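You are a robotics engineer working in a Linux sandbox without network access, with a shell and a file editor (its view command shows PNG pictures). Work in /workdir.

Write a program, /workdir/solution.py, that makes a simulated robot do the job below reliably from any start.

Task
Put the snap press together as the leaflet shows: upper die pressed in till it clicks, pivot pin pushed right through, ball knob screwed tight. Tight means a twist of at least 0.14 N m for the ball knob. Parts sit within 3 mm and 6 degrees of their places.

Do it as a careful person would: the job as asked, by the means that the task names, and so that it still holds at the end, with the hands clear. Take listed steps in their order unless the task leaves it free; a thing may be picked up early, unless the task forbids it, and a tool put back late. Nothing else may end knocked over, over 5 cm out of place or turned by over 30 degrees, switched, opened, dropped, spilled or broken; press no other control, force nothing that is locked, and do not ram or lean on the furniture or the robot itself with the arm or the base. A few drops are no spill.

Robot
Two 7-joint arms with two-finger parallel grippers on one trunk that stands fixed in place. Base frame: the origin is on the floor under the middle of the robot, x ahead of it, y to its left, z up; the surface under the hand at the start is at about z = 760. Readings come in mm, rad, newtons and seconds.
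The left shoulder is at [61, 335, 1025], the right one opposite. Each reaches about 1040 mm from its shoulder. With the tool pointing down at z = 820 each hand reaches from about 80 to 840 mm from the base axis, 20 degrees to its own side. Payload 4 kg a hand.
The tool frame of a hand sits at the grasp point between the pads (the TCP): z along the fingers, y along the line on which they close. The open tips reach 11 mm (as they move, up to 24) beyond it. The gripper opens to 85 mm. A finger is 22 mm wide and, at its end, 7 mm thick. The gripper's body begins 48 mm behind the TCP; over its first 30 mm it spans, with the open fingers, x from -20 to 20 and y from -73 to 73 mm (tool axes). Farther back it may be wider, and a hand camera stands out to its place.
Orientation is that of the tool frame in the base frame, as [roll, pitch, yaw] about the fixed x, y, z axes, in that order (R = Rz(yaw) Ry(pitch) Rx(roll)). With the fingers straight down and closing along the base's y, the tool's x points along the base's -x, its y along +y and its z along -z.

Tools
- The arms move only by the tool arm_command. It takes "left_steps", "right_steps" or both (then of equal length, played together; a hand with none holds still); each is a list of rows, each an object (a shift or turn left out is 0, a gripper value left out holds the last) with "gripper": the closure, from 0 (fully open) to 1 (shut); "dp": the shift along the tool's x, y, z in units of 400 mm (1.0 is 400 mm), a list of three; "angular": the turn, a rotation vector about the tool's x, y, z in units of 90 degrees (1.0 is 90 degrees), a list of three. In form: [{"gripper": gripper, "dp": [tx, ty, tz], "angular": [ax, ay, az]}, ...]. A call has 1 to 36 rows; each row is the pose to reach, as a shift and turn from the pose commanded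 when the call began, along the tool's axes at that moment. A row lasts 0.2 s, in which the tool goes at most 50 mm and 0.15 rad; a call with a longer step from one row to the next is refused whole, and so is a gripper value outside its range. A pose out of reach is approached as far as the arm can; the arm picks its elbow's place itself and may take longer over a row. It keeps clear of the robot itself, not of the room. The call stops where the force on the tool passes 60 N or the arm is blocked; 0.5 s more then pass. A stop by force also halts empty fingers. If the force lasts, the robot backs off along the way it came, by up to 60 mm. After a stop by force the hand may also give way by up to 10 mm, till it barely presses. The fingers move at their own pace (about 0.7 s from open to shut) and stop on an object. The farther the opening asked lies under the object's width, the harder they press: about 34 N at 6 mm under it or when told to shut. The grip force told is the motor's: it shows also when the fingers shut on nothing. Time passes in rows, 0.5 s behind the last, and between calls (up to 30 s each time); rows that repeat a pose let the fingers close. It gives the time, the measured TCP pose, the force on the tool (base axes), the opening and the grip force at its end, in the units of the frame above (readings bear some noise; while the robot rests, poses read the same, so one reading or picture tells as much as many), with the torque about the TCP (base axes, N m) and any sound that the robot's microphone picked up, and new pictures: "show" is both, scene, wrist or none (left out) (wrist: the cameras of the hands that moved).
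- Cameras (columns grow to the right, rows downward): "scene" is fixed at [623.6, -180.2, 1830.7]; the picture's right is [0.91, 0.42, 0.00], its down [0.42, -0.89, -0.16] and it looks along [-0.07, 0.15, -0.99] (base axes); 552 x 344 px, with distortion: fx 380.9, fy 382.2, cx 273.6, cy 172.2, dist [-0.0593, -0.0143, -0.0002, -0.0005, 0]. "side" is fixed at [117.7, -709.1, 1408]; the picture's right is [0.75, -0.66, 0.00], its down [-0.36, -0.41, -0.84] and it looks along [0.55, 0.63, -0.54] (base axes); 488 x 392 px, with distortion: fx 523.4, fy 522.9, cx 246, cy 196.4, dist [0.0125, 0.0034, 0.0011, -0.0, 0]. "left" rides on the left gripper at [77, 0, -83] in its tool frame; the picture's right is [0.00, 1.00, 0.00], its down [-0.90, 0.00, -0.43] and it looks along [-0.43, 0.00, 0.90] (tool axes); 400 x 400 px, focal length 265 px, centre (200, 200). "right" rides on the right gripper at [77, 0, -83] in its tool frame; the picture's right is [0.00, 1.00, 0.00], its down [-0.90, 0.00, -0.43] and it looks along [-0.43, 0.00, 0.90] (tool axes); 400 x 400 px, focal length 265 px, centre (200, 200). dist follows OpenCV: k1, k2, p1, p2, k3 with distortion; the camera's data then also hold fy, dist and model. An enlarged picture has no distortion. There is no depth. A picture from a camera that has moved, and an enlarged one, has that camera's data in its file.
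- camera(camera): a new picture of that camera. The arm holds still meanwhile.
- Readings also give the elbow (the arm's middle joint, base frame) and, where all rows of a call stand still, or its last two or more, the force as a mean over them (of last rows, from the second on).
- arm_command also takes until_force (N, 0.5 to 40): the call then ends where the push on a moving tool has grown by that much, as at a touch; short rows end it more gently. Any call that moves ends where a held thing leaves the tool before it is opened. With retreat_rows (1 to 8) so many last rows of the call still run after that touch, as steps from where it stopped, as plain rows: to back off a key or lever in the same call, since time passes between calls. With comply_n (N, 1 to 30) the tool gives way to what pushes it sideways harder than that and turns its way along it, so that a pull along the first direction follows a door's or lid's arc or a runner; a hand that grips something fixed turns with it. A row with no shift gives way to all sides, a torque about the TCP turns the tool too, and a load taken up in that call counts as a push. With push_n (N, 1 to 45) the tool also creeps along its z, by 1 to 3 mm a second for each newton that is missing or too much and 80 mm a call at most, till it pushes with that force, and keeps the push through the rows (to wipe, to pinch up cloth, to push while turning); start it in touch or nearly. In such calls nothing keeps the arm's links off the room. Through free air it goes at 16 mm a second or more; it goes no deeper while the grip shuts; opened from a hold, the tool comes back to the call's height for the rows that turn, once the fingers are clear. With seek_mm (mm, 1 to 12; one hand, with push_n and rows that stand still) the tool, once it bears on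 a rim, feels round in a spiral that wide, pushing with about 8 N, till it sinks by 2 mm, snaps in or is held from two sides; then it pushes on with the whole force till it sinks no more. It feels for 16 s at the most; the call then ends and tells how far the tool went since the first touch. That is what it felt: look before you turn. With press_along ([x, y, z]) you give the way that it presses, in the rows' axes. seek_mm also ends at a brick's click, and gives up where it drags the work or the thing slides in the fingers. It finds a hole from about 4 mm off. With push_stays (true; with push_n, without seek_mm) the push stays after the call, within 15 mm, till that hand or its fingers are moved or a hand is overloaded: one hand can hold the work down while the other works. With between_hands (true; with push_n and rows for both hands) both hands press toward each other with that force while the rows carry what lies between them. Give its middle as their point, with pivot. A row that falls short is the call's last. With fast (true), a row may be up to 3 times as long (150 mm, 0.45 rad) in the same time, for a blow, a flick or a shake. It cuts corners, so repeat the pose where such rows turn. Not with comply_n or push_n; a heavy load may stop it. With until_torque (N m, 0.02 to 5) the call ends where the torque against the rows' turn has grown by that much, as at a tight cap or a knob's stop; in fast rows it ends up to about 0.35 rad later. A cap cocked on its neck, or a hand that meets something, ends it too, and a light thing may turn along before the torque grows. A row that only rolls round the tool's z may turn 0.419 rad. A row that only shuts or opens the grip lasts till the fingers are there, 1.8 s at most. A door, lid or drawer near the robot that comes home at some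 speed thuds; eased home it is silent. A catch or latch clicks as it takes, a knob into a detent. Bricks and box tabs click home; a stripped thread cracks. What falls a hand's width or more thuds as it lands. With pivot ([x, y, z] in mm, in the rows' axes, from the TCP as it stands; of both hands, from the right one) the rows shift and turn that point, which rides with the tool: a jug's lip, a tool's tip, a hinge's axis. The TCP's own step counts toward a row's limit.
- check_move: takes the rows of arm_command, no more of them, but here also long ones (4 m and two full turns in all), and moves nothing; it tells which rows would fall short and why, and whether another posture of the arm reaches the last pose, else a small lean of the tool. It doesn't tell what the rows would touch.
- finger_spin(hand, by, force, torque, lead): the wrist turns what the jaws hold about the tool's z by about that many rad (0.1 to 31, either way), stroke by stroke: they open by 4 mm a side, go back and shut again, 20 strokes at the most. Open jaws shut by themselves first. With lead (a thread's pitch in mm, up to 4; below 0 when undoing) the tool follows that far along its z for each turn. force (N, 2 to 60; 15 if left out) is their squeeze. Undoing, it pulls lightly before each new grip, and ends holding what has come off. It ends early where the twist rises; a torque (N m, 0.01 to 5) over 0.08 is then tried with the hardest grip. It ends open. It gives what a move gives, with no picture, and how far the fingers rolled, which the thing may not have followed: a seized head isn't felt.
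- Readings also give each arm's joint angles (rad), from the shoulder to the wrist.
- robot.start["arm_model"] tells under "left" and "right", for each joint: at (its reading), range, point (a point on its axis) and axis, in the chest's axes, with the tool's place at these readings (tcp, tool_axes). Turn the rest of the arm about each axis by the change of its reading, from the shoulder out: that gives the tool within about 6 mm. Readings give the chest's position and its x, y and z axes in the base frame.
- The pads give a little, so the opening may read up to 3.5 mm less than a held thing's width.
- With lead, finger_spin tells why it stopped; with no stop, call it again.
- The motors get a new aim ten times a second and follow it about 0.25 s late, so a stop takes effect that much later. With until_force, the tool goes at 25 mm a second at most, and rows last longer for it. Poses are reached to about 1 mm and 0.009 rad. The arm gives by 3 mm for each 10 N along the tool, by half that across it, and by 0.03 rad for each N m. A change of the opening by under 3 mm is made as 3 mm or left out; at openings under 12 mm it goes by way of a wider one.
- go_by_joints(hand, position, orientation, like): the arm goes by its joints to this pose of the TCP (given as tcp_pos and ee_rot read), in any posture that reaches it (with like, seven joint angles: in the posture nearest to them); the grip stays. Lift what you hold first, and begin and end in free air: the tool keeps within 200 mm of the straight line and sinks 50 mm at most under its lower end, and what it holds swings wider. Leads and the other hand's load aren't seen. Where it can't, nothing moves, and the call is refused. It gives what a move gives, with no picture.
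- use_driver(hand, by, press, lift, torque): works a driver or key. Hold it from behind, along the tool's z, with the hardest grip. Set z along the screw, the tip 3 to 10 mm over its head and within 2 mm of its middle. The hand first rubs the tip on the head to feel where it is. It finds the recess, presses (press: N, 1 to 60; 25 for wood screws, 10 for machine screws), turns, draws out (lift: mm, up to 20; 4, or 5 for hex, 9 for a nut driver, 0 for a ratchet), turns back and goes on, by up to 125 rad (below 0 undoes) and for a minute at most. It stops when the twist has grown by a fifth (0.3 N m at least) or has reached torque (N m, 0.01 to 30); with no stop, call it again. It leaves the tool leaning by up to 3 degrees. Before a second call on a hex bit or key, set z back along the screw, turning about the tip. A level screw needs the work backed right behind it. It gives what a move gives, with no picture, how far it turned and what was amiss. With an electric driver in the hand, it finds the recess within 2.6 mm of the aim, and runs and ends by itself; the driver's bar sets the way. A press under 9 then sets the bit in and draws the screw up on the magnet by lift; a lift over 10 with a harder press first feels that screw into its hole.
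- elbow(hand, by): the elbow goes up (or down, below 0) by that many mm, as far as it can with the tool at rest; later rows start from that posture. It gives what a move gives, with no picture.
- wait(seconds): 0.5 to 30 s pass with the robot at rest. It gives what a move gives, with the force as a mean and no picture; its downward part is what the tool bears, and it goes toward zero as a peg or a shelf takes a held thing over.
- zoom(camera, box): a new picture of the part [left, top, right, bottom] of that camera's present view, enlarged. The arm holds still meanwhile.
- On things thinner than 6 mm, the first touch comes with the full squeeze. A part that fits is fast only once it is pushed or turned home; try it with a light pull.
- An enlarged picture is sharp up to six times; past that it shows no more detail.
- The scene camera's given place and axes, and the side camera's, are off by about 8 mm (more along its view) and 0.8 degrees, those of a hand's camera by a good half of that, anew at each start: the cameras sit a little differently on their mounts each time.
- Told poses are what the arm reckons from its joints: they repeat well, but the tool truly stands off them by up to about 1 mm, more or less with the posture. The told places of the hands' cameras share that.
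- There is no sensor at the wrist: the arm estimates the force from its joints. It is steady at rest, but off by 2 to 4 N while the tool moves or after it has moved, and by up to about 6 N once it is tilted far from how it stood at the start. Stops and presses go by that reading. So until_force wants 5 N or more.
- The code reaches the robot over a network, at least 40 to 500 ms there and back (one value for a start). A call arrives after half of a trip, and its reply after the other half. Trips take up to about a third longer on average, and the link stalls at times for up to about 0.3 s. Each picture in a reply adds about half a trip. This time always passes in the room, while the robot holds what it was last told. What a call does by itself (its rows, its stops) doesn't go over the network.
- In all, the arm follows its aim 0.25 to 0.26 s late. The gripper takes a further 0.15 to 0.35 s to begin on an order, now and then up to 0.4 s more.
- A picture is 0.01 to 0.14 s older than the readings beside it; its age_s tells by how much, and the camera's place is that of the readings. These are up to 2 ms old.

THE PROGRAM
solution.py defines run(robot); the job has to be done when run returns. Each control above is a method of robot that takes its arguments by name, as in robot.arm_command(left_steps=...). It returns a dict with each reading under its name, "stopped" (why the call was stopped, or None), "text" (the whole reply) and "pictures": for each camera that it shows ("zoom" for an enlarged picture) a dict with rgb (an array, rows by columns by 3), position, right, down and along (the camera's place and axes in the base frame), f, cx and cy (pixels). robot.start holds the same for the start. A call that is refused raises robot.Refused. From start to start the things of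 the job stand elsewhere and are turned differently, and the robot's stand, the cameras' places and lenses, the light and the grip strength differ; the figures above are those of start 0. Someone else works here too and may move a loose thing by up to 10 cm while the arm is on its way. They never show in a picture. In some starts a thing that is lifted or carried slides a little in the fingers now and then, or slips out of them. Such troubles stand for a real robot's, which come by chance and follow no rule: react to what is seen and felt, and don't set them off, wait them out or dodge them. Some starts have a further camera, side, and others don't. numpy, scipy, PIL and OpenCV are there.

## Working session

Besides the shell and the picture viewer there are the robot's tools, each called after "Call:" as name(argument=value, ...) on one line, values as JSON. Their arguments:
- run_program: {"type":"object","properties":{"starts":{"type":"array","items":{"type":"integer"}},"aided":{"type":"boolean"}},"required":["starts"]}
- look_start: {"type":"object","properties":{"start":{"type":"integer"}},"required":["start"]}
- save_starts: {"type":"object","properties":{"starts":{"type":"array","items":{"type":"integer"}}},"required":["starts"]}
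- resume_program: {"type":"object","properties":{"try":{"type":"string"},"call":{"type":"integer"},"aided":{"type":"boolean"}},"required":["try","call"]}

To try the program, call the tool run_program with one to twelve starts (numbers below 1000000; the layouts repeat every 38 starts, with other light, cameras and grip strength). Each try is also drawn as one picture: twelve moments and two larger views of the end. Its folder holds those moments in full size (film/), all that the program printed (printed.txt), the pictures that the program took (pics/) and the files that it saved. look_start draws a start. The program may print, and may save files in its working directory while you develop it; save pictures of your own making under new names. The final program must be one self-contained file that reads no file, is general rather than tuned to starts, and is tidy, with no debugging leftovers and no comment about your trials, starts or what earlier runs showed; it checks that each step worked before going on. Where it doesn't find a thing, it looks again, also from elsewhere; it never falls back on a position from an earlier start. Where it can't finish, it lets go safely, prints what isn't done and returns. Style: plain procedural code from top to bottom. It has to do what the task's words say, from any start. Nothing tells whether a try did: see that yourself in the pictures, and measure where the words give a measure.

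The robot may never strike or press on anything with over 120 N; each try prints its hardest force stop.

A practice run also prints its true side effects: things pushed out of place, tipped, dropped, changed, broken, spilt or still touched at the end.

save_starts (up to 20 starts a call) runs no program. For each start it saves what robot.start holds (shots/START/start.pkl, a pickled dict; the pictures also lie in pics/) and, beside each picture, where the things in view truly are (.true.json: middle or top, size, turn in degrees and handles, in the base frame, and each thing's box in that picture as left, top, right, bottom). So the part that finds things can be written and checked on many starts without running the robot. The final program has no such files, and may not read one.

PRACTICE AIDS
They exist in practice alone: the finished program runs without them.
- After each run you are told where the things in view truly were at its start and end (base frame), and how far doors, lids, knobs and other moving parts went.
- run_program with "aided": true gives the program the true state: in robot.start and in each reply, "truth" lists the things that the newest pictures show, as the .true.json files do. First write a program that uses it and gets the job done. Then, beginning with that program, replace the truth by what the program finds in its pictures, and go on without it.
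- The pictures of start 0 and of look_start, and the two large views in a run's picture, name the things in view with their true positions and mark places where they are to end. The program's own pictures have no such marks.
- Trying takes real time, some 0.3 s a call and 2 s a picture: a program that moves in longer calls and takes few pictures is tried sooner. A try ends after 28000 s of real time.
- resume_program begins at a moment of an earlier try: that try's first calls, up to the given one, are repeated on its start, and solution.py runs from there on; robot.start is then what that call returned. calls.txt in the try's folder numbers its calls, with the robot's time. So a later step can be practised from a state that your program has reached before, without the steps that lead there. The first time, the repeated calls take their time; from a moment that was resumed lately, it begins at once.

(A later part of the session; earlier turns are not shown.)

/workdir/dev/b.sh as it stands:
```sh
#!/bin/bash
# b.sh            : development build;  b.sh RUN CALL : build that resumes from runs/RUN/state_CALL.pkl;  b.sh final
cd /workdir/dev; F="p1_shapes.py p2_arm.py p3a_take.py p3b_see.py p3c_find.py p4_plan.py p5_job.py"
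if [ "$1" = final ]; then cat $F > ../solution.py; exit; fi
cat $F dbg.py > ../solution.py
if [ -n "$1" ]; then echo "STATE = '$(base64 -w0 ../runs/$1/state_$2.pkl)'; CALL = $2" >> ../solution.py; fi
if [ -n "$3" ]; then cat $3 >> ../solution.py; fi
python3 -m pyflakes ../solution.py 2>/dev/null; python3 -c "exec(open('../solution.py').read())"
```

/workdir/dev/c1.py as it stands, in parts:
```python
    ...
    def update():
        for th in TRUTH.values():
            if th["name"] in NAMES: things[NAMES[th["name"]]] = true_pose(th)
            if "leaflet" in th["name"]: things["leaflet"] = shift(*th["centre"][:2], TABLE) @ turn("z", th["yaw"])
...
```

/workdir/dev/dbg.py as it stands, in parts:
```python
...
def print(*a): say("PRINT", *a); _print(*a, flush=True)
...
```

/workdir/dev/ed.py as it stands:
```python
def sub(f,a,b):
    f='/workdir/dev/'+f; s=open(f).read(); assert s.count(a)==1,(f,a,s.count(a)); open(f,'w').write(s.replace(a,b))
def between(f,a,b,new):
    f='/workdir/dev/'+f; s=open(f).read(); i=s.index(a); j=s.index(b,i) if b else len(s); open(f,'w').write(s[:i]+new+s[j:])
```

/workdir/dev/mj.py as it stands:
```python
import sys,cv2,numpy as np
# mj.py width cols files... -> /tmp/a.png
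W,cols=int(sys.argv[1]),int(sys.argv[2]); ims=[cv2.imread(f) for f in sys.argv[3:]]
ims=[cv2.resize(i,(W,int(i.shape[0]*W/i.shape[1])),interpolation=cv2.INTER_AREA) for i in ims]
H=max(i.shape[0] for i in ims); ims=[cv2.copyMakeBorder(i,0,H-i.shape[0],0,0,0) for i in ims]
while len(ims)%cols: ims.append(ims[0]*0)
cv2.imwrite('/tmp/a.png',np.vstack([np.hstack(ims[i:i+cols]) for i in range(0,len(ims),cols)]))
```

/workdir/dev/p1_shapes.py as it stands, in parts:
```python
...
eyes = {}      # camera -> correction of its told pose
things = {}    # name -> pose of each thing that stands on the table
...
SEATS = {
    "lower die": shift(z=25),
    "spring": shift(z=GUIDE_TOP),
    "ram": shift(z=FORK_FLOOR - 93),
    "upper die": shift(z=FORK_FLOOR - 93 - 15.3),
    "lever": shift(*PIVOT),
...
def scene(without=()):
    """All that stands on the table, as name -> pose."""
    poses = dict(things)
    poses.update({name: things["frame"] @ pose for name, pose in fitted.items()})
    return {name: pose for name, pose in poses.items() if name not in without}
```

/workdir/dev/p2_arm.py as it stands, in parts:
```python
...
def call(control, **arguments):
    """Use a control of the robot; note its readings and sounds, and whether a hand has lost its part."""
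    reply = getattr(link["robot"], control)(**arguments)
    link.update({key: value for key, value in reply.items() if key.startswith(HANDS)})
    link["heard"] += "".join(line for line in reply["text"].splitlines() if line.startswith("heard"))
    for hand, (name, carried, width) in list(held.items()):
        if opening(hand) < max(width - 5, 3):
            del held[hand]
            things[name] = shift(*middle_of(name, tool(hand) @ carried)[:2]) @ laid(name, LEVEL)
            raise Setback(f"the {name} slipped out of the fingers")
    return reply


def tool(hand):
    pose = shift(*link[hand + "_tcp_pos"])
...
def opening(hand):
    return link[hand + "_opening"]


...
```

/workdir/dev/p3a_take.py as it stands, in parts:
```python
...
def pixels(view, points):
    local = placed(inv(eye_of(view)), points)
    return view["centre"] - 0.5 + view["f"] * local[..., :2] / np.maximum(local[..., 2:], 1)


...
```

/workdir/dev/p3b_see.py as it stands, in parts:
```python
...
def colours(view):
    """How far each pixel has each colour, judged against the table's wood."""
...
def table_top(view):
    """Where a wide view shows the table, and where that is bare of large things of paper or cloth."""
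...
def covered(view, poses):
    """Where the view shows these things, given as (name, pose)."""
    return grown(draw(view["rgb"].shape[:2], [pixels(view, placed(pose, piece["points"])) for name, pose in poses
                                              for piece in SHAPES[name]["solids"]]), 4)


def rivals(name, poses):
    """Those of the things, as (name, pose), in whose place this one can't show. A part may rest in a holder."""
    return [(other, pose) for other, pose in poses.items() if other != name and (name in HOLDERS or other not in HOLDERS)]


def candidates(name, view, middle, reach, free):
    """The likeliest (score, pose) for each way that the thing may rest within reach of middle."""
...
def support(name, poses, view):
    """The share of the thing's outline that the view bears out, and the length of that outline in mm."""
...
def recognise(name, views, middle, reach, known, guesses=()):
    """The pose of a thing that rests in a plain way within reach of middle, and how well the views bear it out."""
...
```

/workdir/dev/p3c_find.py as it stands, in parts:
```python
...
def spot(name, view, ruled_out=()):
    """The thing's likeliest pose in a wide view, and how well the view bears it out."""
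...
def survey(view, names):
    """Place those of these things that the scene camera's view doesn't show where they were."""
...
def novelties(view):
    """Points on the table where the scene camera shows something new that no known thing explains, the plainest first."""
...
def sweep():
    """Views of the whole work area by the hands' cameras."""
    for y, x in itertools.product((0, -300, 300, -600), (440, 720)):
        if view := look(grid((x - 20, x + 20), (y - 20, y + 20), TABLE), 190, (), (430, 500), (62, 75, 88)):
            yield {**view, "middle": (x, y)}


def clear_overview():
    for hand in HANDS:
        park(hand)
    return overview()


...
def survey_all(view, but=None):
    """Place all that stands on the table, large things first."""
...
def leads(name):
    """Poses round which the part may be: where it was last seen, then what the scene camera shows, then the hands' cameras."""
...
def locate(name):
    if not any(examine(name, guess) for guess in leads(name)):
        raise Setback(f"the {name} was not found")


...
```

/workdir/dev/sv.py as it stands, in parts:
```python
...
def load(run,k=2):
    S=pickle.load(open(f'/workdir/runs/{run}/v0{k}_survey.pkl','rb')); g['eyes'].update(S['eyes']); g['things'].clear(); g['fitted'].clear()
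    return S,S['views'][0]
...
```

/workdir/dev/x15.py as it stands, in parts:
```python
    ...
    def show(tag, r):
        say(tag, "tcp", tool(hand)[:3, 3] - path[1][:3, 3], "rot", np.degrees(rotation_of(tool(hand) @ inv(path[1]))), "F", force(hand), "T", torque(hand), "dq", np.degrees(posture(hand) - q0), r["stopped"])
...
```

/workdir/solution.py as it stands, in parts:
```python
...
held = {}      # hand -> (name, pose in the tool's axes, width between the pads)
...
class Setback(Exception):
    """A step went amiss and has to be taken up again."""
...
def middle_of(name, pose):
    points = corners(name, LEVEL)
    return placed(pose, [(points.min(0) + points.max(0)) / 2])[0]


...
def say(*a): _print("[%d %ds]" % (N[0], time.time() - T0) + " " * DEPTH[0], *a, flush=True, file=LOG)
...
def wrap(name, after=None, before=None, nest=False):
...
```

```bash
cd /workdir/runs/056_start32; grep -v " carry " log.txt | cut -c1-170 | sed -n '121,175p'; cd /workdir/dev; python3 pc.py ../runs/054_start32 780 788 798 2>&1 | tail -3; cat pc.py
```

```text
[1335 2644s]  ease r went 31.1 short 0.76 F [-0.89 -0.14  0.4 ]
[1340 2648s]  grip right pin 25.9 -> 17.5 [ 0.8  0.  -1.1]
[1343 2657s]  STOPPED go_by_joints stopped (right hand): the held thing left the tool; the commanded pose is now the measured one
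[1343 2657s]    LOST go r pin [ 494. -127.] h76 tilt 92 t2279.1 o0.0 stopped (right hand): the held thing left the tool; the comm
[1343 2657s] PRINT pin: the pin slipped out of the fingers
[1343 2657s] ===== recover
[1357 2674s]  v40_survey fra[615 -91 872] lea[858  51 892] kno[633  74 804] cra[ 520 -298  770] rac[638 120 773] res[ 373 -222  768] pin[ 494 -127  785] lower die:NONE sp
[1376 2706s]  v41_m_lever moved [-0.59 -0.01  0.12] [-0.1  0.  -0.1] sup [0.97 0.96] [0.84 0.87] frame moved [-0.4 -0.3] 
[1376 2706s]  check lever -0.16 d[ 0.13 -0.23 -0.16] tilt[-0.2  0.7] yaw -0.2 
[1376 2706s] ===== pin
[1383 2718s]  v42_r_pin [ 486.2 -115.2  767.7] z[0.23 0.96 0.13] sup 0.94 
[1383 2718s]  examine pin [ 494. -127.  785.] True
[1383 2719s]  plan right head slope 82 cost 2.4 22
[1389 2730s]  last_look right pin [ 0.21  1.39 -0.17]
[1393 2734s]  ease r went 30.9 short 0.78 F [-0.71 -0.01 -0.8 ]
[1399 2739s]  grip right pin 26.9 -> 17.3 [-0.1 -2.1 -0.4]
[1422 2793s]  v43_m_pin moved [-1.3   0.11  0.81] [-0.2  0.4 -0.6] sup [0.92 0.94 0.99] [0.76 0.97 0.82] frame moved [-0.   0.4] lever d[ 0.13 -0.23 -0.16] tilt[-0.2  0.7
[1428 2801s]  ease r went 3.6 short 0.69 F [-0.15 -0.33 -1.9 ]
[1434 2810s]  ease r went 7.4 short 0.69 F [-0.67 -0.91 -2.8 ]
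[1436 2816s]  ease r went 10.3 short 0.27 F [-0.41 -1.28 -2.7 ]
[1438 2823s]  ease r went 12.7 short 0.34 F [-0.61  0.01 -2.9 ]
[1440 2829s]  ease r went 8.5 short 0.68 F [-2.17 -2.36 -1.1 ]
[1450 2847s]  v44_m_pin moved [ 0.14 -0.65  0.89] [ 0.2 -0.   0. ] sup [1. 1.] [0.92 0.94] frame moved [-0.5 -0.7] lever d[ 0.13 -0.23 -0.16] tilt[-0.2  0.7] yaw -0.2 [0.
[1450 2847s]  check pin 0.31 d[ 0.69 -0.73  0.31] tilt[-0.1 -0.2] yaw 0.0 
[1450 2847s] ===== knob
[1465 2869s]  v45_r_knob [632.8  75.5 804.5] z[-0. -0.  1.] sup 0.97 
[1465 2869s]  examine knob [633.  74. 804.] True
[1465 2871s]  plan right 75 slope 74 cost 0.4 38
[1479 2892s]  last_look right knob [ 0.48 -0.86  0.46]
[1485 2897s]  ease r went 32.1 short 0.62 F [-0.79 -0.12  0.2 ]
[1491 2901s]  grip right knob 44.4 -> 35.3 [ 0.2 -0.7 -0.8]
[1531 2978s]  v46_m_knob moved [ 0.33 -0.8  -1.12] [-0.4 -2.1 -0.3] sup [0.96 1.   1.  ] [0. 0. 0.] frame moved [0. 0.] lever d[ 0.38  0.25 -0.11] tilt[-0.   0.2] yaw -0.
[1533 2981s]  ease r went 3.7 short 0.11 F [-1.98 -0.3  -1.  ]
[1536 2986s]  ease r went 5.1 short 0.89 F [-0.55  0.93 -1.5 ]
[1537 2988s]  ease r went 0.2 short 1.09 F [-2.17  1.59  0.7 ]
[1546 3001s]  v47_m_knob moved [-0.21 -2.43  0.17] [-0.1 -0.1 -0. ] sup [0.99 0.99] [0.   0.93] frame moved [0.5 0.8] lever d[-0.58 -0.39 -0.04] tilt[-0.  -0.2] yaw 0.5 [
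[1546 3001s]  check knob 7.68 d[ 0.26 -0.26  7.68] tilt[-0.1  0.5] yaw -0.6 
[1546 3001s] ===== tighten
[1554 3017s]  v48_m_pin moved [ 0.3  -0.34  0.42] [ 0.4  0.2 -0.1] sup [1.   0.93] [0.91 0.97] frame moved [ 0.1 -0.1] lever d[-0.58 -0.39 -0.04] tilt[-0.  -0.2] yaw 0.5 
[1554 3017s]  check pin 0.57 d[ 0.81 -0.9   0.57] tilt[ 0.2 -0.6] yaw -0.0 
[1570 3043s]  ease l went 2.2 short 0.40 F [ 1.45 -1.49 -1.3 ]
[1576 3067s]  last_look right knob [0.42 1.13 0.7 ]
[1582 3083s]  ease r went 31.7 short 0.86 F [-0.88 -0.85  0.  ]
[1593 3111s]  centre_knob right 90 guard 2.8 [ 2.   1.5 -1.6]
[1597 3131s]  stroke 90/4.5 twist -0.13 ard: snapheard: thud
[1601 3156s]  stroke 90/4.5 twist -0.02 ard: snapheard: thud
[1605 3180s]  stroke 90/4.5 twist -0.04 ard: snapheard: thud
[1609 3204s]  stroke 90/4.5 twist -0.03 ard: snapheard: thud
[1613 3229s]  stroke 90/4.5 twist -0.03 ard: snapheard: thud
[1617 3253s]  stroke 90/4.5 twist 0.09 ard: snapheard: thud
[1621 3277s]  stroke 90/4.5 twist -0.03 ard: snapheard: thud
[1626 3303s]  stroke 90/4.5 twist -0.10 ard: snapheard: thud
[1630 3326s]  stroke 90/4.5 twist -0.01 ard: snapheard: thud
[1634 3352s]  stroke 90/4.5 twist -0.00 ard: snapheard: thud
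[1639 3379s]  stroke 90/4.5 twist 0.02 ard: snapheard: thud
../runs/054_start32/pics/837_zoom.png ../runs/054_start32/pics/846_zoom.png ../runs/054_start32/pics/856_zoom.png
import sys,glob
def pics(run):
    calls=[int(l.split()[0]) for l in open(run+'/calls.txt') if l.split()[3] in('zoom','camera')]
    files=sorted((f for f in glob.glob(run+'/pics/*.png') if '/000_' not in f),key=lambda f:int(f.split('/')[-1].split('_')[0]))
    assert len(calls)==len(files),(len(calls),len(files)); return dict(zip(calls,files))
if __name__=='__main__':
    P=pics(sys.argv[1]); print(*[P[int(c)] for c in sys.argv[2:]])
```

```bash
cd /workdir/dev; python3 - <<'E'
import pickle,glob
for f in sorted(glob.glob('../runs/056_start32/v0[1-8]*.pkl')):
    D=pickle.load(open(f,'rb')); print(f[-20:],[v['camera'] for v in D['views']],{h:D['tools'][h][:3,3].round() for h in D['tools']})
E
python3 mj.py 900 2 ../runs/056_start32/v04_survey.jpg ../runs/056_start32/v08_survey.jpg ../runs/056_start32/v13_survey.jpg ../runs/056_start32/v15_r_upperdie.jpg
```

```text
2/v01_r_upperdie.pkl ['left'] {'left': array([552., 263., 916.]), 'right': array([ 330., -651., 1020.])}
2/v02_r_upperdie.pkl ['left', 'left'] {'left': array([560., 136., 957.]), 'right': array([ 330., -650., 1020.])}
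2/v03_r_upperdie.pkl ['left', 'left', 'left'] {'left': array([500.,  91., 871.]), 'right': array([ 330., -650., 1020.])}
art32/v04_survey.pkl ['scene'] {'left': array([ 330.,  650., 1021.]), 'right': array([ 330., -650., 1020.])}
2/v05_r_upperdie.pkl ['left'] {'left': array([632., 309., 890.]), 'right': array([ 330., -650., 1020.])}
2/v06_r_upperdie.pkl ['left', 'left'] {'left': array([530., 126., 917.]), 'right': array([ 330., -650., 1020.])}
2/v07_r_upperdie.pkl ['left', 'left', 'left'] {'left': array([644., 161., 890.]), 'right': array([ 330., -650., 1020.])}
art32/v08_survey.pkl ['scene'] {'left': array([ 331.,  650., 1020.]), 'right': array([ 330., -651., 1021.])}
```

View /tmp/a.png

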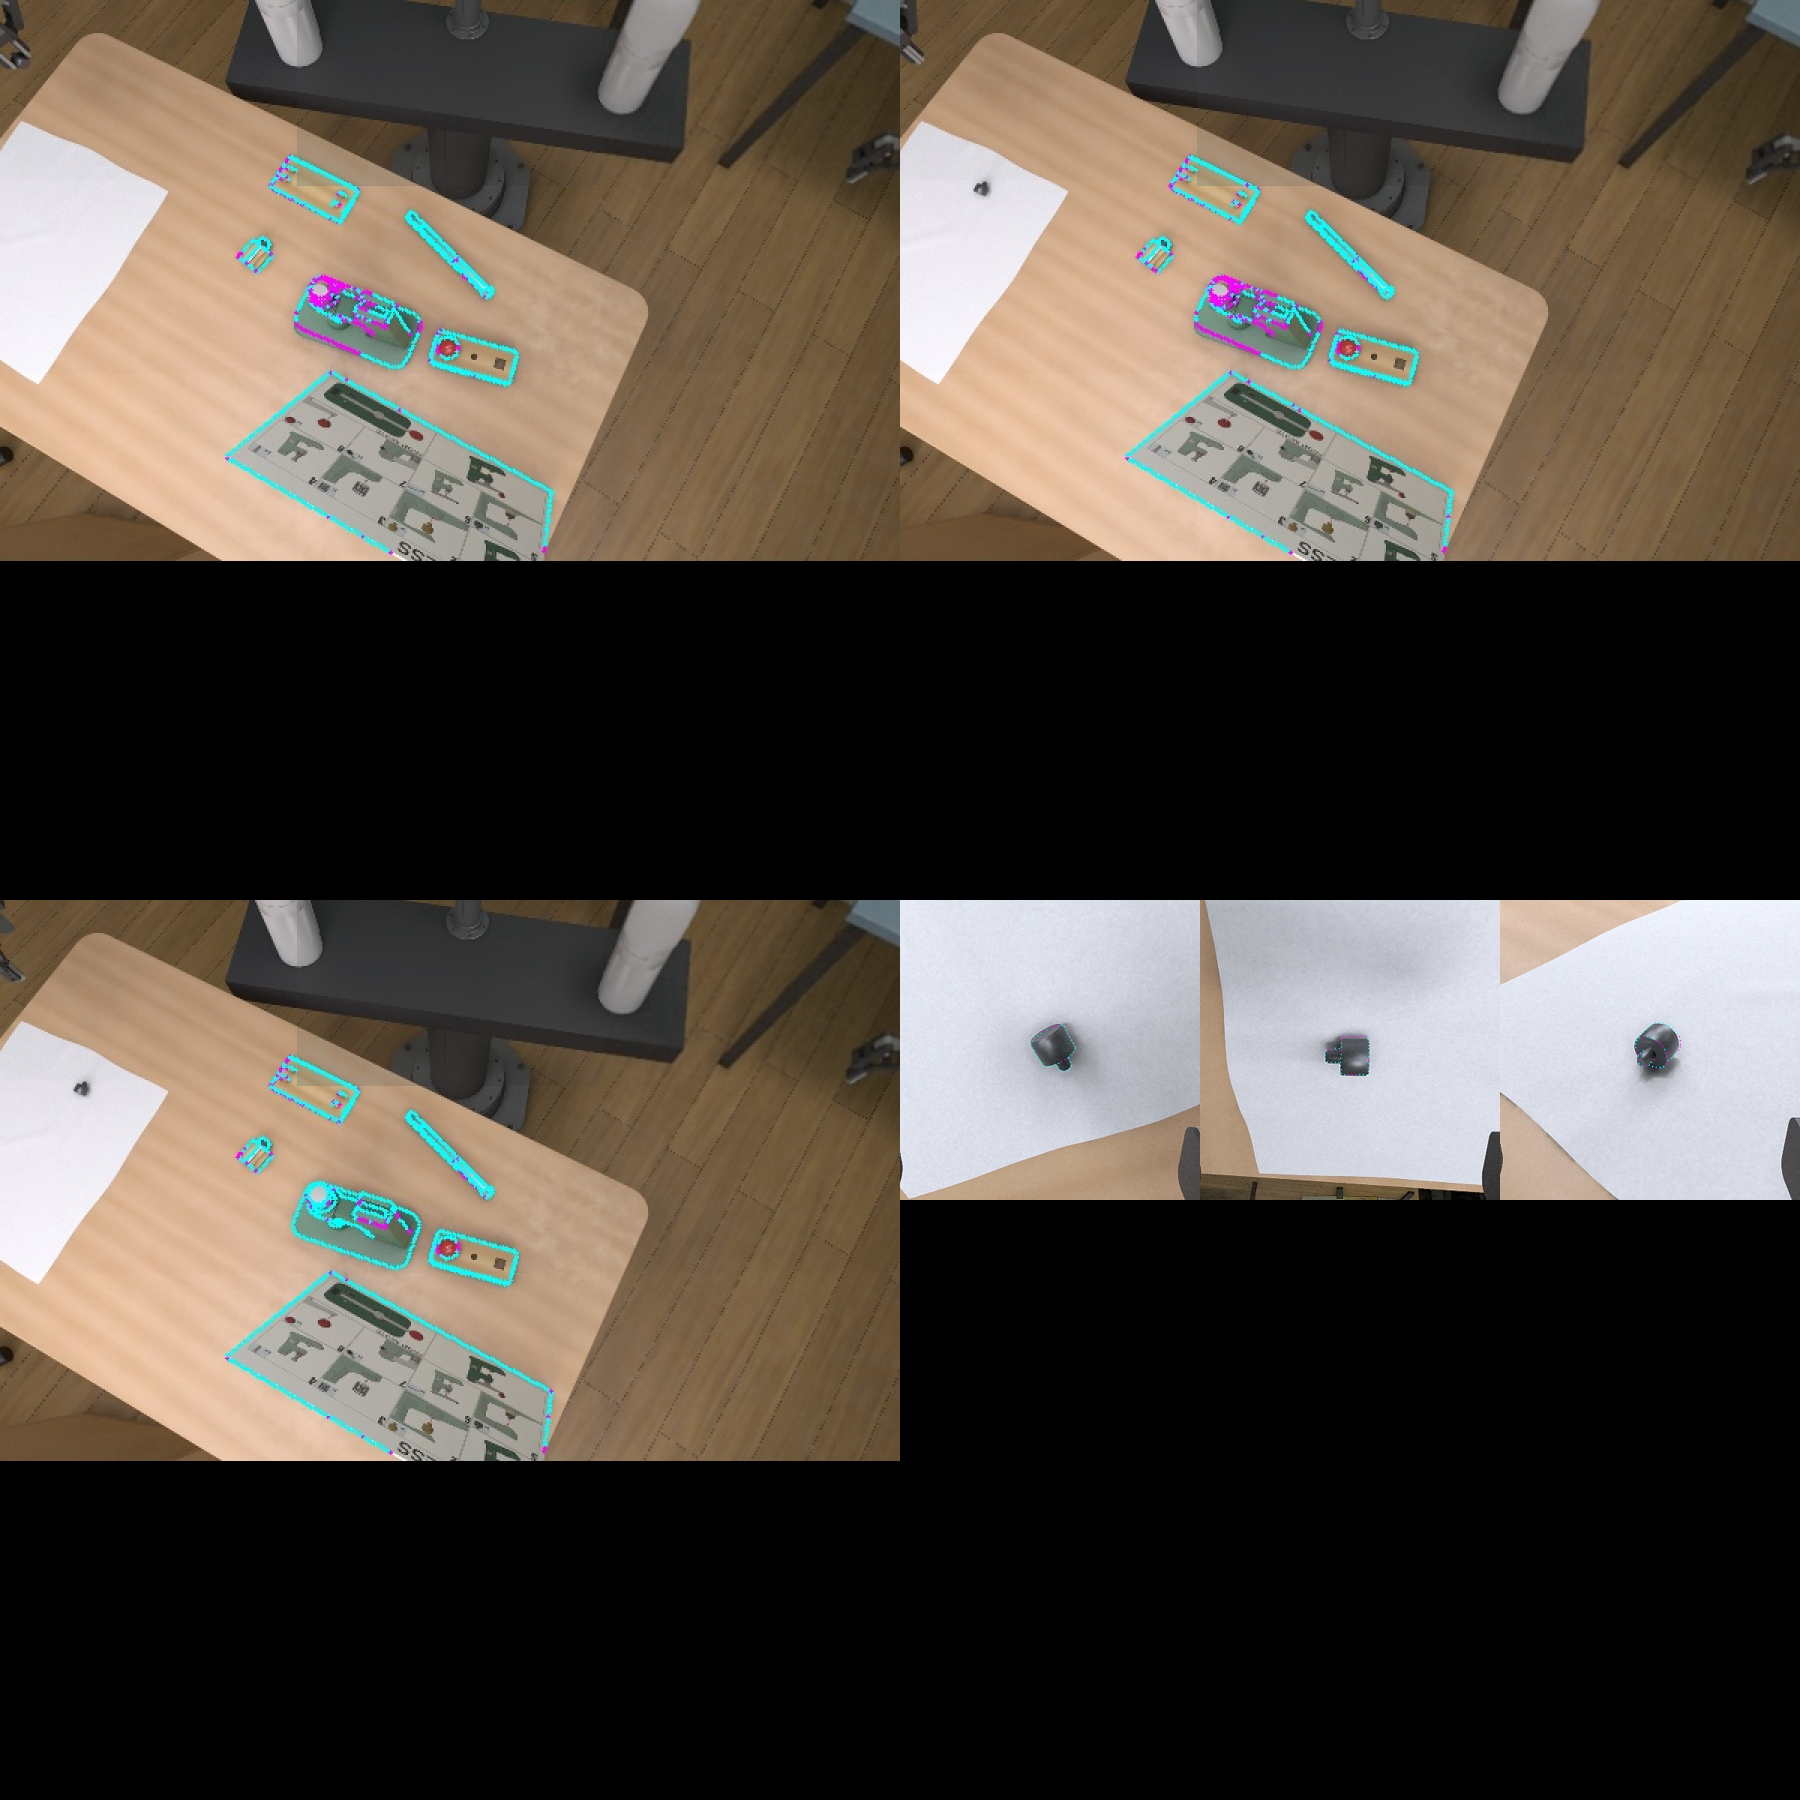

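```bash
cd /workdir/dev; python3 - <<'E'
from ed import *
sub("p2_arm.py",'''        if opening(hand) < max(width - 5, 3):
''','''        if opening(hand) < 3:
''')
sub("p2_arm.py",'''            raise Setback(f"the {name} slipped out of the fingers")
''','''            raise Setback(f"the {name} slipped out of the fingers")
        if opening(hand) < width - 5:
            held[hand] = name, carried, opening(hand)
            raise Setback(f"the {name} shifted in the fingers")
''')
sub("p2_arm.py","and whether a hand has lost its part.","and whether a part has slipped.")
E
cat > x21.py <<'E'
ONCE = set()
_line_up = line_up
def line_up(hand, name):
    if name not in ONCE:
        ONCE.add(name)
        raise Setback("practice: lay the %s down" % name)
    return _line_up(hand, name)
def _rest(r, m, hand, onward=None): say("plan_rest %.1f" % r[0], middle_of(held[hand][0], r[1][1] @ held[hand][1]).round(), "z", (r[1][1] @ held[hand][1])[:3, 2])
wrap("plan_rest", _rest)
E
./b.sh "" "" x21.py; tail -3 ../solution.py
```

```text
    return _line_up(hand, name)
def _rest(r, m, hand, onward=None): say("plan_rest %.1f" % r[0], middle_of(held[hand][0], r[1][1] @ held[hand][1]).round(), "z", (r[1][1] @ held[hand][1])[:3, 2])
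wrap("plan_rest", _rest)
```

Call:
run_program(starts=[28,37,58,21])

```text
start 28: the program ran to its end; ended at 3049 s after 1648 calls; force stops 0; side effects: none; picture: runs/057_start28/film.png
truly, at the start (base frame, mm): 
truly, at the end (base frame, mm): snap press frame middle [633.0, 48.0, 872.0], turned 115.0 degrees; lower die middle [646.0, 21.0, 801.0], turned 2.0 degrees; return spring middle [647.0, 20.0, 928.0], turned 54.0 degrees; square ram middle [646.0, 21.0, 910.0], turned 26.0 degrees; press lever middle [647.0, 19.0, 974.0], turned 115.0 degrees; pivot pin middle [614.0, 99.0, 968.0], turned 114.0 degrees; upper die middle [646.0, 21.0, 860.0], turned 39.0 degrees; ball knob middle [688.0, -70.0, 997.0], turned -122.0 degrees
lower die: practice: lay the lower die down
lower die: the lower die is no longer where it was
spring: practice: lay the spring down
ram: practice: lay the ram down
upper die: practice: lay the upper die down
lever: practice: lay the lever down
pin: practice: lay the pin down
knob: practice: lay the knob down
knob: the knob slipped out of the fingers
The press is put together.

start 37: the program ran to its end; ended at 3137 s after 1814 calls; force stops 0; side effects: none; picture: runs/057_start37/film.png
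truly, at the start (base frame, mm): 
truly, at the end (base frame, mm): snap press frame middle [655.0, -126.0, 872.0], turned 108.0 degrees; lower die middle [665.0, -154.0, 801.0], turned 67.0 degrees; return spring middle [665.0, -154.0, 928.0], turned -87.0 degrees; square ram middle [665.0, -155.0, 910.0], turned -72.0 degrees; press lever middle [665.0, -157.0, 974.0], turned 108.0 degrees; pivot pin middle [642.0, -73.0, 968.0], turned -72.0 degrees; upper die middle [665.0, -154.0, 860.0], turned -81.0 degrees; ball knob middle [695.0, -250.0, 997.0], turned -145.0 degrees; interfacing sheet middle [662.0, -763.0, 760.0], its own corners [[808.0, -989.0, 760.0], [905.0, -662.0, 760.0], [522.0, -545.0, 760.0], [425.0, -872.0, 761.0]], 100% lying open
lower die: practice: lay the lower die down
lower die: the left arm fell short
spring: practice: lay the spring down
ram: practice: lay the ram down
upper die: practice: lay the upper die down
lever: practice: lay the lever down
pin: practice: lay the pin down
knob: practice: lay the knob down
The press is put together.

start 58: the program ran to its end; ended at 3844 s after 1998 calls; force stops 0; side effects: none; picture: runs/057_start58/film.png
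truly, at the start (base frame, mm): 
truly, at the end (base frame, mm): snap press frame middle [695.0, -70.0, 872.0], turned 84.0 degrees; lower die middle [692.0, -100.0, 801.0], turned 70.0 degrees; return spring middle [693.0, -101.0, 928.0], turned 24.0 degrees; square ram middle [692.0, -100.0, 910.0], turned -96.0 degrees; press lever middle [691.0, -101.0, 974.0], turned 84.0 degrees; pivot pin middle [704.0, -16.0, 968.0], turned 84.0 degrees; upper die middle [693.0, -100.0, 860.0], turned -34.0 degrees; ball knob middle [681.0, -199.0, 997.0], turned -151.0 degrees; interfacing sheet middle [662.0, -713.0, 760.0], its own corners [[809.0, -939.0, 760.0], [906.0, -612.0, 760.0], [522.0, -494.0, 760.0], [425.0, -822.0, 761.0]], 100% lying open
lower die: practice: lay the lower die down
lower die: the lower die slipped out of the fingers
spring: practice: lay the spring down
ram: practice: lay the ram down
upper die: practice: lay the upper die down
upper die: the upper die slipped out of the fingers
lever: practice: lay the lever down
pin: the pin slipped out of the fingers
pin: no hand can take the pin where it is
pin: no hand can take the pin where it is
pin: no hand can take the pin where it is
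pin: no hand can take the pin where it is
pin: no hand can take the pin where it is
pin: the pin slipped out of the fingers
pin: practice: lay the pin down
knob: practice: lay the knob down
The press is put together.

start 21: the program ran to its end; ended at 2645 s after 1453 calls; force stops 0; side effects: none; picture: runs/057_start21/film.png
truly, at the start (base frame, mm): snap press frame middle [591.0, 30.0, 872.0], turned -109.0 degrees; lower die middle [706.0, 285.0, 786.0], turned -104.0 degrees; return spring middle [531.0, 368.0, 776.0], turned -14.0 degrees; square ram middle [717.0, 329.0, 812.0], turned -104.0 degrees; press lever middle [408.0, -176.0, 785.0], turned 124.0 degrees; pivot pin middle [587.0, -173.0, 778.0], turned -127.0 degrees; upper die middle [621.0, 224.0, 772.0], turned -97.0 degrees; ball knob middle [695.0, 242.0, 804.0], turned -104.0 degrees; lever rest middle [418.0, -142.0, 768.0], turned -114.0 degrees; pin cradle middle [593.0, -178.0, 769.0], turned -127.0 degrees; die rack middle [706.0, 285.0, 779.0], turned -104.0 degrees
truly, at the end (base frame, mm): snap press frame middle [591.0, 30.0, 872.0], turned -109.0 degrees; lower die middle [601.0, 58.0, 801.0], turned 71.0 degrees; return spring middle [602.0, 58.0, 928.0], turned -1.0 degrees; square ram middle [601.0, 59.0, 910.0], turned 162.0 degrees; press lever middle [408.0, -176.0, 785.0], turned 124.0 degrees; pivot pin middle [587.0, -173.0, 778.0], turned -127.0 degrees; upper die middle [621.0, 224.0, 772.0], turned -97.0 degrees; ball knob middle [695.0, 242.0, 804.0], turned -104.0 degrees
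lower die: practice: lay the lower die down
spring: practice: lay the spring down
ram: practice: lay the ram down
upper die: the upper die was not found
upper die: the upper die was not found
upper die: the upper die was not found
upper die: the upper die was not found
upper die: the upper die was not found
upper die: the upper die was not found
upper die: the upper die was not found
upper die: the upper die was not found
upper die: the upper die was not found
Not done: upper die, lever, pin, knob, tightening, straightening.
```

```bash
cd /workdir/runs/057_start21; grep -v " carry " log.txt | cut -c1-230 | grep -i "survey\|upper\|novel" | head -50
```

```text
[12 61s] v01_survey lea[926 136 892] fra[606  10 872] kno[708 224 804] low[722 266 775] lev[ 426 -200  786] ram[729 312 812] spr[542 348 776] upp[635 204 772] rac[719 267 773] res[ 436 -167  768]
[63 197s] v02_survey fra[591  31 872] lea[909 156 893] kno[693 245 804] low[707 287 775] lev[ 410 -179  785] ram[714 333 812] spr[527 369 776] pin[619 226 785] rac[704 288 773] res[ 420 -145  768]
[69 208s] v03_survey fra[591  31 872] lea[909 156 893] kno[693 245 804] low[707 287 775] lev[ 410 -179  785] ram[714 333 812] spr[527 369 776] pin[619 226 785] rac[704 288 773] res[ 420 -145  768]
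[69 208s] novelties []
[72 214s] v04_r_upperdie None 
[75 217s] v05_r_upperdie [ 769.6 -205.7  772.2] z[-0. -0.  1.] sup 0.47 
[78 220s] v06_r_upperdie None 
[81 224s] v07_r_upperdie None 
[87 234s] v08_r_upperdie None 
[87 234s] examine upper die [ 770. -206.  772.] False
[91 240s] v09_r_upperdie [ 563.3 -167.5  772.2] z[-0. -0.  1.] sup 0.47 
[93 243s] v10_r_upperdie [ 567.8 -162.6  772.2] z[-0.  0.  1.] sup 0.49 
[95 247s] v11_r_upperdie None 
[104 261s] v12_r_upperdie [ 571.8 -161.6  774.7] z[-0.54  0.34  0.77] sup 0.55 
[104 261s] examine upper die [ 563. -168.  772.] False
[108 268s] v13_r_upperdie [ 597.9 -181.7  770.8] z[-0.86  0.5   0.  ] sup 0.50 
[115 278s] v14_r_upperdie [ 575.  -165.4  771.5] z[ 0.8  -0.6  -0.04] sup 0.59 
[121 292s] v15_r_upperdie [ 574.1 -164.5  772.4] z[ 0.78 -0.58 -0.22] sup 0.50 
[121 292s] examine upper die [ 598. -182.  771.] False
[126 301s] v16_r_upperdie None 
[129 305s] v17_r_upperdie None 
[138 315s] v18_r_upperdie None 
[141 320s] v19_r_upperdie None 
[143 325s] v20_r_upperdie None 
[143 325s] examine upper die [ 388. -396.  771.] False
[146 329s] v21_r_upperdie None 
[208 462s]  v25_survey fra[591  31 872] lea[909 156 893] kno[694 242 804] lev[ 410 -179  785] ram[714 333 812] spr[527 369 776] pin[619 226 785] rac[705 285 773] res[ 420 -145  768] low[494  24 775]
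[375 737s]  v30_survey fra[590  31 872] lea[909 156 893] kno[693 245 804] lev[ 410 -179  785] ram[714 333 812] pin[619 226 785] rac[705 285 773] res[ 420 -145  768] spr[534 180 776] lower die:NONE
[512 978s]  v37_survey fra[590  31 872] lea[909 156 893] kno[693 243 804] lev[ 410 -179  785] pin[619 226 785] rac[705 286 773] res[ 420 -145  768] ram[535 134 807] lower die:NONE spring:NONE
[608 1124s] ===== upper die
[618 1134s]  v43_survey fra[590  30 872] lea[909 156 893] kno[693 243 804] lev[ 410 -179  785] pin[619 226 785] rac[705 286 773] res[ 420 -145  768] lower die:NONE spring:NONE ram:NONE
[618 1134s]  novelties []
[633 1156s]  v44_r_upperdie [ 568.8 -161.6  775.7] z[-0.52  0.85 -0.04] sup 0.43 
[639 1169s]  v45_r_upperdie [ 607.2 -178.   769.9] z[ 0.82 -0.16 -0.55] sup 0.45 
[639 1169s]  examine upper die [ 574. -163.  772.] False
[641 1172s]  v46_r_upperdie None 
[644 1175s]  v47_r_upperdie [ 577.9 -159.4  772.3] z[-0.  0.  1.] sup 0.45 
[648 1181s]  v48_r_upperdie [ 574.2 -163.1  772.8] z[ 0.77 -0.64  0.02] sup 0.40 
[656 1196s]  v49_r_upperdie [ 574.1 -163.6  774.8] z[-0.86  0.18  0.47] sup 0.50 
[656 1196s]  examine upper die [ 578. -159.  772.] False
[659 1202s]  v50_r_upperdie [ 596.4 -186.9  772.3] z[ 0. -0.  1.] sup 0.42 
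[665 1209s]  v51_r_upperdie [ 573.  -164.3  777.4] z[ 0.8  -0.6  -0.01] sup 0.61 
[672 1221s]  v52_r_upperdie [ 573.5 -165.   776.8] z[ 0.8  -0.58  0.13] sup 0.51 
[672 1221s]  examine upper die [ 596. -187.  772.] False
[676 1229s]  v53_r_upperdie None 
[681 1238s]  v54_r_upperdie None 
[687 1245s]  v55_r_upperdie None 
[690 1248s]  v56_r_upperdie None 
[690 1248s] PRINT upper die: the upper die was not found
[697 1257s]  v57_survey fra[590  30 872] lea[909 156 893] kno[693 243 804] lev[ 410 -179  785] pin[619 226 785] rac[705 286 773] res[ 420 -145  768] lower die:NONE spring:NONE ram:NONE
```

```bash
cd /workdir/dev; cat > t21.py <<'E'
import glob,pickle,sys
for f in "p1_shapes.py p2_arm.py p3a_take.py p3b_see.py p3c_find.py p4_plan.py p5_job.py".split(): exec(open(f).read())
np.set_printoptions(precision=2,suppress=True)
D=pickle.load(open(sys.argv[1],"rb")); eyes.update(D["eyes"]); things.update(D["things"]); V=D["views"][0]
for n in ("pin","upper die","cradle"): things.pop(n,None)
bare=table_top(V)[1]
for n in ("pin","upper die"):
    free=~covered(V,rivals(n,scene([n])))&bare
    for s,p in candidates(n,V,np.array([650,-60]),520,free): print(n,"%.2f"%s,middle_of(n,p).round(),p[:3,2])
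    for m in ((587,-173),(621,224)):
        p,s=recognise(n,[V],np.array(m),15,scene([n])); print("  at",m,s,p is not None and (middle_of(n,p).round(),p[:3,2]))
ims=[]
for m in ((587,-173,770),(621,224,770)):
    c=pixels(V,np.array([m]))[0].astype(int); sl=np.s_[c[1]-50:c[1]+50,c[0]-50:c[0]+50]
    ims+=[V["rgb"][sl],np.dstack([colours(V)["grey"][sl]*255]*3).astype(np.uint8)]
cv2.imwrite("/tmp/a.png",cv2.resize(np.hstack(ims),None,fx=3,fy=3,interpolation=cv2.INTER_CUBIC)[...,::-1])
E
python3 t21.py ../runs/057_start21/v02_survey.pkl
```

```text
pin 0.56 [605. 239. 778.] [ 0.77 -0.64  0.  ]
pin 0.56 [631. 213. 778.] [-0.64  0.77  0.  ]
pin 0.52 [624. 209. 767.] [-0.17  0.98  0.14]
pin 0.48 [620. 243. 767.] [-0.   -0.99  0.14]
pin 0.40 [620. 225. 785.] [ 0.  0. -1.]
  at (587, -173) 0.7307823764685046 (array([ 589., -181.,  767.]), array([-0.75,  0.65,  0.13]))
  at (621, 224) 0.611015250097434 (array([621., 227., 785.]), array([ 0., -0., -1.]))
upper die 0.70 [620. 224. 772.] [0. 0. 1.]
upper die 0.64 [616. 224. 771.] [-0.87 -0.5   0.  ]
upper die 0.61 [622. 228. 771.] [0.87 0.5  0.  ]
  at (587, -173) 0 False
  at (621, 224) 0.9394487499166535 (array([620., 225., 772.]), array([-0.,  0.,  1.]))
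```

View /tmp/a.png

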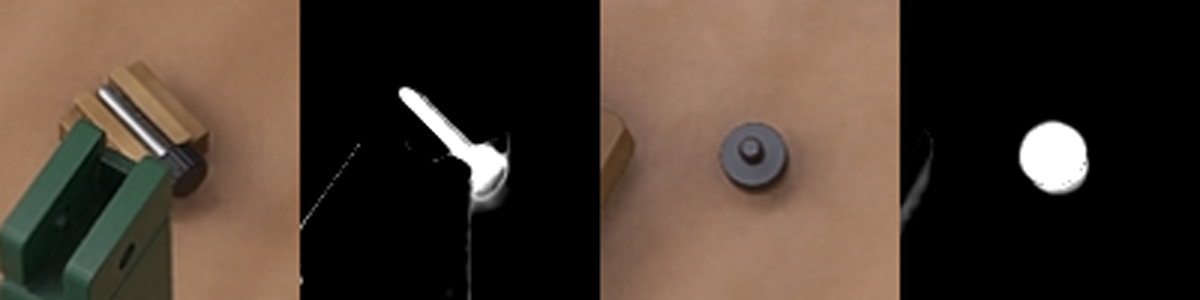

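```bash
cd /workdir/dev; python3 - <<'E'
from ed import *
between("p3c_find.py","def survey(view, names):","def novelties(",'''def survey(view, names):
    """Place those of these things that the scene camera's view doesn't show where they were, the clear ones first."""
    for enough, name in itertools.product((0.8, 0.55), names):
        before = support(name, scene(), view)[0] if name in things else 0
        if before < 0.6:
            pose, share = spot(name, view)
            if share > max(before, enough * (name in SEATS)):
                things[name] = pose


''')
between("p3c_find.py","def leads(name):","def locate(",'''def leads(name):
    """Poses round which the part may be.

    First where it was last seen, then what the scene camera shows, then where it may have been
    taken for another part, and last what the hands' cameras show.
    """
    if name in things:
        yield things[name]
    whole, ruled_out = clear_overview(), []
    survey_all(whole, but=name)
    for point in novelties(whole):
        pose, share = recognise(name, [whole], point, 60 if name == "lever" else 15, scene())
        yield pose if share > 0.7 else standing_at(name, point)
    for view in itertools.chain([whole] * 2, [None], sweep()):
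        pose, share = spot(name, view, ruled_out)
        if share:
            ruled_out.append(pose)
            yield pose


''')
E
cd ../runs; grep -v " carry " 057_start58/log.txt | cut -c1-200 | sed -n '/===== pin/,/practice: lay the pin/p' | grep -v "check lever\|m_lever\|survey\|=====" | head -70
```

```text
[1014 1959s]  v45_r_pin [ 573.1 -149.8  778.1] z[-1.   -0.02 -0.01] sup 0.84 
[1014 1960s]  examine pin [ 573. -149.  778.] True
[1014 1961s]  plan right head slope 89 cost 4.3 11
[1018 1969s]  last_look right pin [0.22 0.25 0.37]
[1026 1976s]  grip right pin 26.1 -> 17.7 [-0.6  0.9  0.6]
[1031 1989s]  STOPPED go_by_joints stopped (right hand): the held thing left the tool; the commanded pose is now the measured one
[1031 1989s]    LOST go r pin [601. -48.] h47 tilt 95 t2024.7 o0.0 stopped (right hand): the held thing left the tool; the comm
[1031 1989s] PRINT pin: the pin slipped out of the fingers
[1062 2031s]  v48_r_pin [638.5 -81.9 781.4] z[-0.21 -0.98  0.01] sup 0.49 
[1069 2040s]  v49_r_pin [639.3 -82.2 777.3] z[-0.18 -0.98  0.04] sup 0.55 
[1072 2046s]  v50_r_pin [641.5 -68.7 777.3] z[-0.11 -0.99 -0.02] sup 0.54 
[1072 2046s]  examine pin [601. -48. 785.] False
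[1084 2060s]  novelties [array([ 590., -108.]), array([766., 199.]), array([753., 155.])]
[1092 2072s]  v52_r_pin [ 585.8 -108.   766.7] z[ 0.95 -0.29  0.14] sup 0.89 
[1092 2072s]  examine pin [ 585. -107.  767.] True
[1092 2073s] PRINT pin: no hand can take the pin where it is
[1132 2134s]  v55_r_pin [ 585.4 -108.2  767. ] z[ 0.95 -0.29  0.13] sup 0.86 
[1132 2134s]  examine pin [ 586. -108.  767.] True
[1132 2135s] PRINT pin: no hand can take the pin where it is
[1166 2180s]  v58_r_pin [ 585.8 -108.4  767. ] z[ 0.95 -0.29  0.13] sup 0.95 
[1166 2181s]  examine pin [ 585. -108.  767.] True
[1166 2182s] PRINT pin: no hand can take the pin where it is
[1213 2238s]  v61_r_pin [ 585.5 -108.4  767. ] z[ 0.95 -0.29  0.13] sup 0.86 
[1213 2239s]  examine pin [ 586. -108.  767.] True
[1213 2240s] PRINT pin: no hand can take the pin where it is
[1252 2291s]  v64_r_pin [ 585.5 -108.2  767. ] z[ 0.95 -0.29  0.13] sup 0.95 
[1252 2291s]  examine pin [ 585. -108.  767.] True
[1252 2292s] PRINT pin: no hand can take the pin where it is
[1288 2345s]  v67_r_pin [ 585.4 -108.4  767.4] z[ 0.95 -0.29  0.13] sup 0.85 
[1288 2346s]  examine pin [ 585. -108.  767.] True
[1288 2347s]  plan left shaft slope 82 cost 23.3 4
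[1299 2364s]  last_look left pin [0.28 1.23 0.06]
[1308 2373s]  grip left pin 15.9 -> 7.5 [ 1.1 -0.4  4.3]
[1310 2378s]  hand_over left [663. 117. 825.]
[1316 2401s]  STOPPED go_by_joints stopped (left hand): the held thing left the tool; the commanded pose is now the measured one
[1316 2401s]    LOST go l pin [661.  90.] h40 tilt 47 t2567.8 o0.0 stopped (left hand): the held thing left the tool; the comma
[1316 2401s] PRINT pin: the pin slipped out of the fingers
[1358 2454s]  v70_r_pin [655.2 137.9 767.7] z[ 0.01 -1.    0.08] sup 0.87 
[1358 2455s]  v71_r_knob [741.7 112.4 804.4] z[-0. -0.  1.] sup 0.87 
[1358 2455s]  examine pin [661.  90. 785.] True
[1358 2456s]  plan left head slope 85 cost 22.8 8
[1364 2466s]  last_look left pin [-0.39  0.02  0.11]
[1376 2475s]  grip left pin 26.7 -> 17.7 [ 0.4 -0.1  0.5]
[1378 2478s]  put_down left
[1378 2486s]  plan_rest 7.9 [581.  35. 769.] z [-0.19 -0.98  0.  ]
[1391 2508s]  v72_r_pin [580.6  35.1 767.6] z[-0.21 -0.97  0.12] sup 0.91 
[1391 2508s]  examine pin [581.  34. 769.] True
[1391 2509s]  plan right head slope 82 cost 6.5 22
[1400 2523s]  last_look right pin [ 0.8  -0.12 -0.02]
[1405 2529s]  grip right pin 26.4 -> 17.1 [-0.2  1.5 -0.5]
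[1423 2563s] PRINT pin: practice: lay the pin down
[1489 2674s]  v75_r_pin [561.4  26.8 767.1] z[-0.45 -0.88  0.13] sup 0.95 
[1489 2674s]  examine pin [562.  26. 768.] True
[1489 2675s]  plan right head slope 82 cost 5.1 18
[1499 2692s]  last_look right pin [-0.03 -0.89  0.08]
[1511 2703s]  grip right pin 26.7 -> 17.1 [1.3 2.2 0.8]
[1549 2767s]  v76_m_pin moved [ 0.58 -0.03 -0.65] [ 0.1 -0.1  0.4] sup [1.   0.95 0.98] [0.99 0.98 0.98] frame moved [-0.5 -0.5] lever d[ 0.17 -0.73 -0.24] tilt[-0.3  1.2] yaw -0.4 [1.   0.99 0.83]
[1580 2817s]  v77_m_pin moved [ 0.81 -0.54  0.04] [ 0.7  0.2 -0. ] sup [0.97 1.  ] [0.97 0.94] frame moved [0.1 0.3] lever d[ 0.17 -0.73 -0.24] tilt[-0.3  1.2] yaw -0.4 [0.47 0.62]
[1580 2817s]  check pin 0.10 d[ 0.69 -0.47  0.1 ] tilt[ 0.3 -0.6] yaw -0.0 
[1592 2833s]  v78_r_knob [740.6 110.6 804.5] z[ 0. -0.  1.] sup 0.94 
[1592 2833s]  examine knob [741. 111. 804.] True
[1592 2835s]  plan right 60 slope 59 cost 0.8 28
[1602 2851s]  last_look right knob [ 0.66 -0.17 -0.21]
[1607 2857s]  grip right knob 44.7 -> 35.7 [1.8 2.  0.4]
[1624 2882s] PRINT knob: practice: lay the knob down
[1625 2885s]  put_down right
[1625 2899s]  plan_rest 1.8 [629. 101. 779.] z [-0.  0.  1.]
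[1668 2963s]  v80_m_pin moved [-0.35  0.01 -0.03] [ 0.1  0.1 -0. ] sup [1.   0.95] [0.93 0.9 ] frame moved [-0.1  0.7] lever d[ 0.17 -0.73 -0.24] tilt[-0.3  1.2] yaw -0.4 [0.78 0.8 ]
[1668 2963s]  check pin 0.24 d[ 0.63 -0.53  0.24] tilt[ 0.8 -0.7] yaw -0.0 
[1680 2980s]  v81_r_knob [629.3 103.  778.4] z[-0. -0.  1.] sup 0.96 
```

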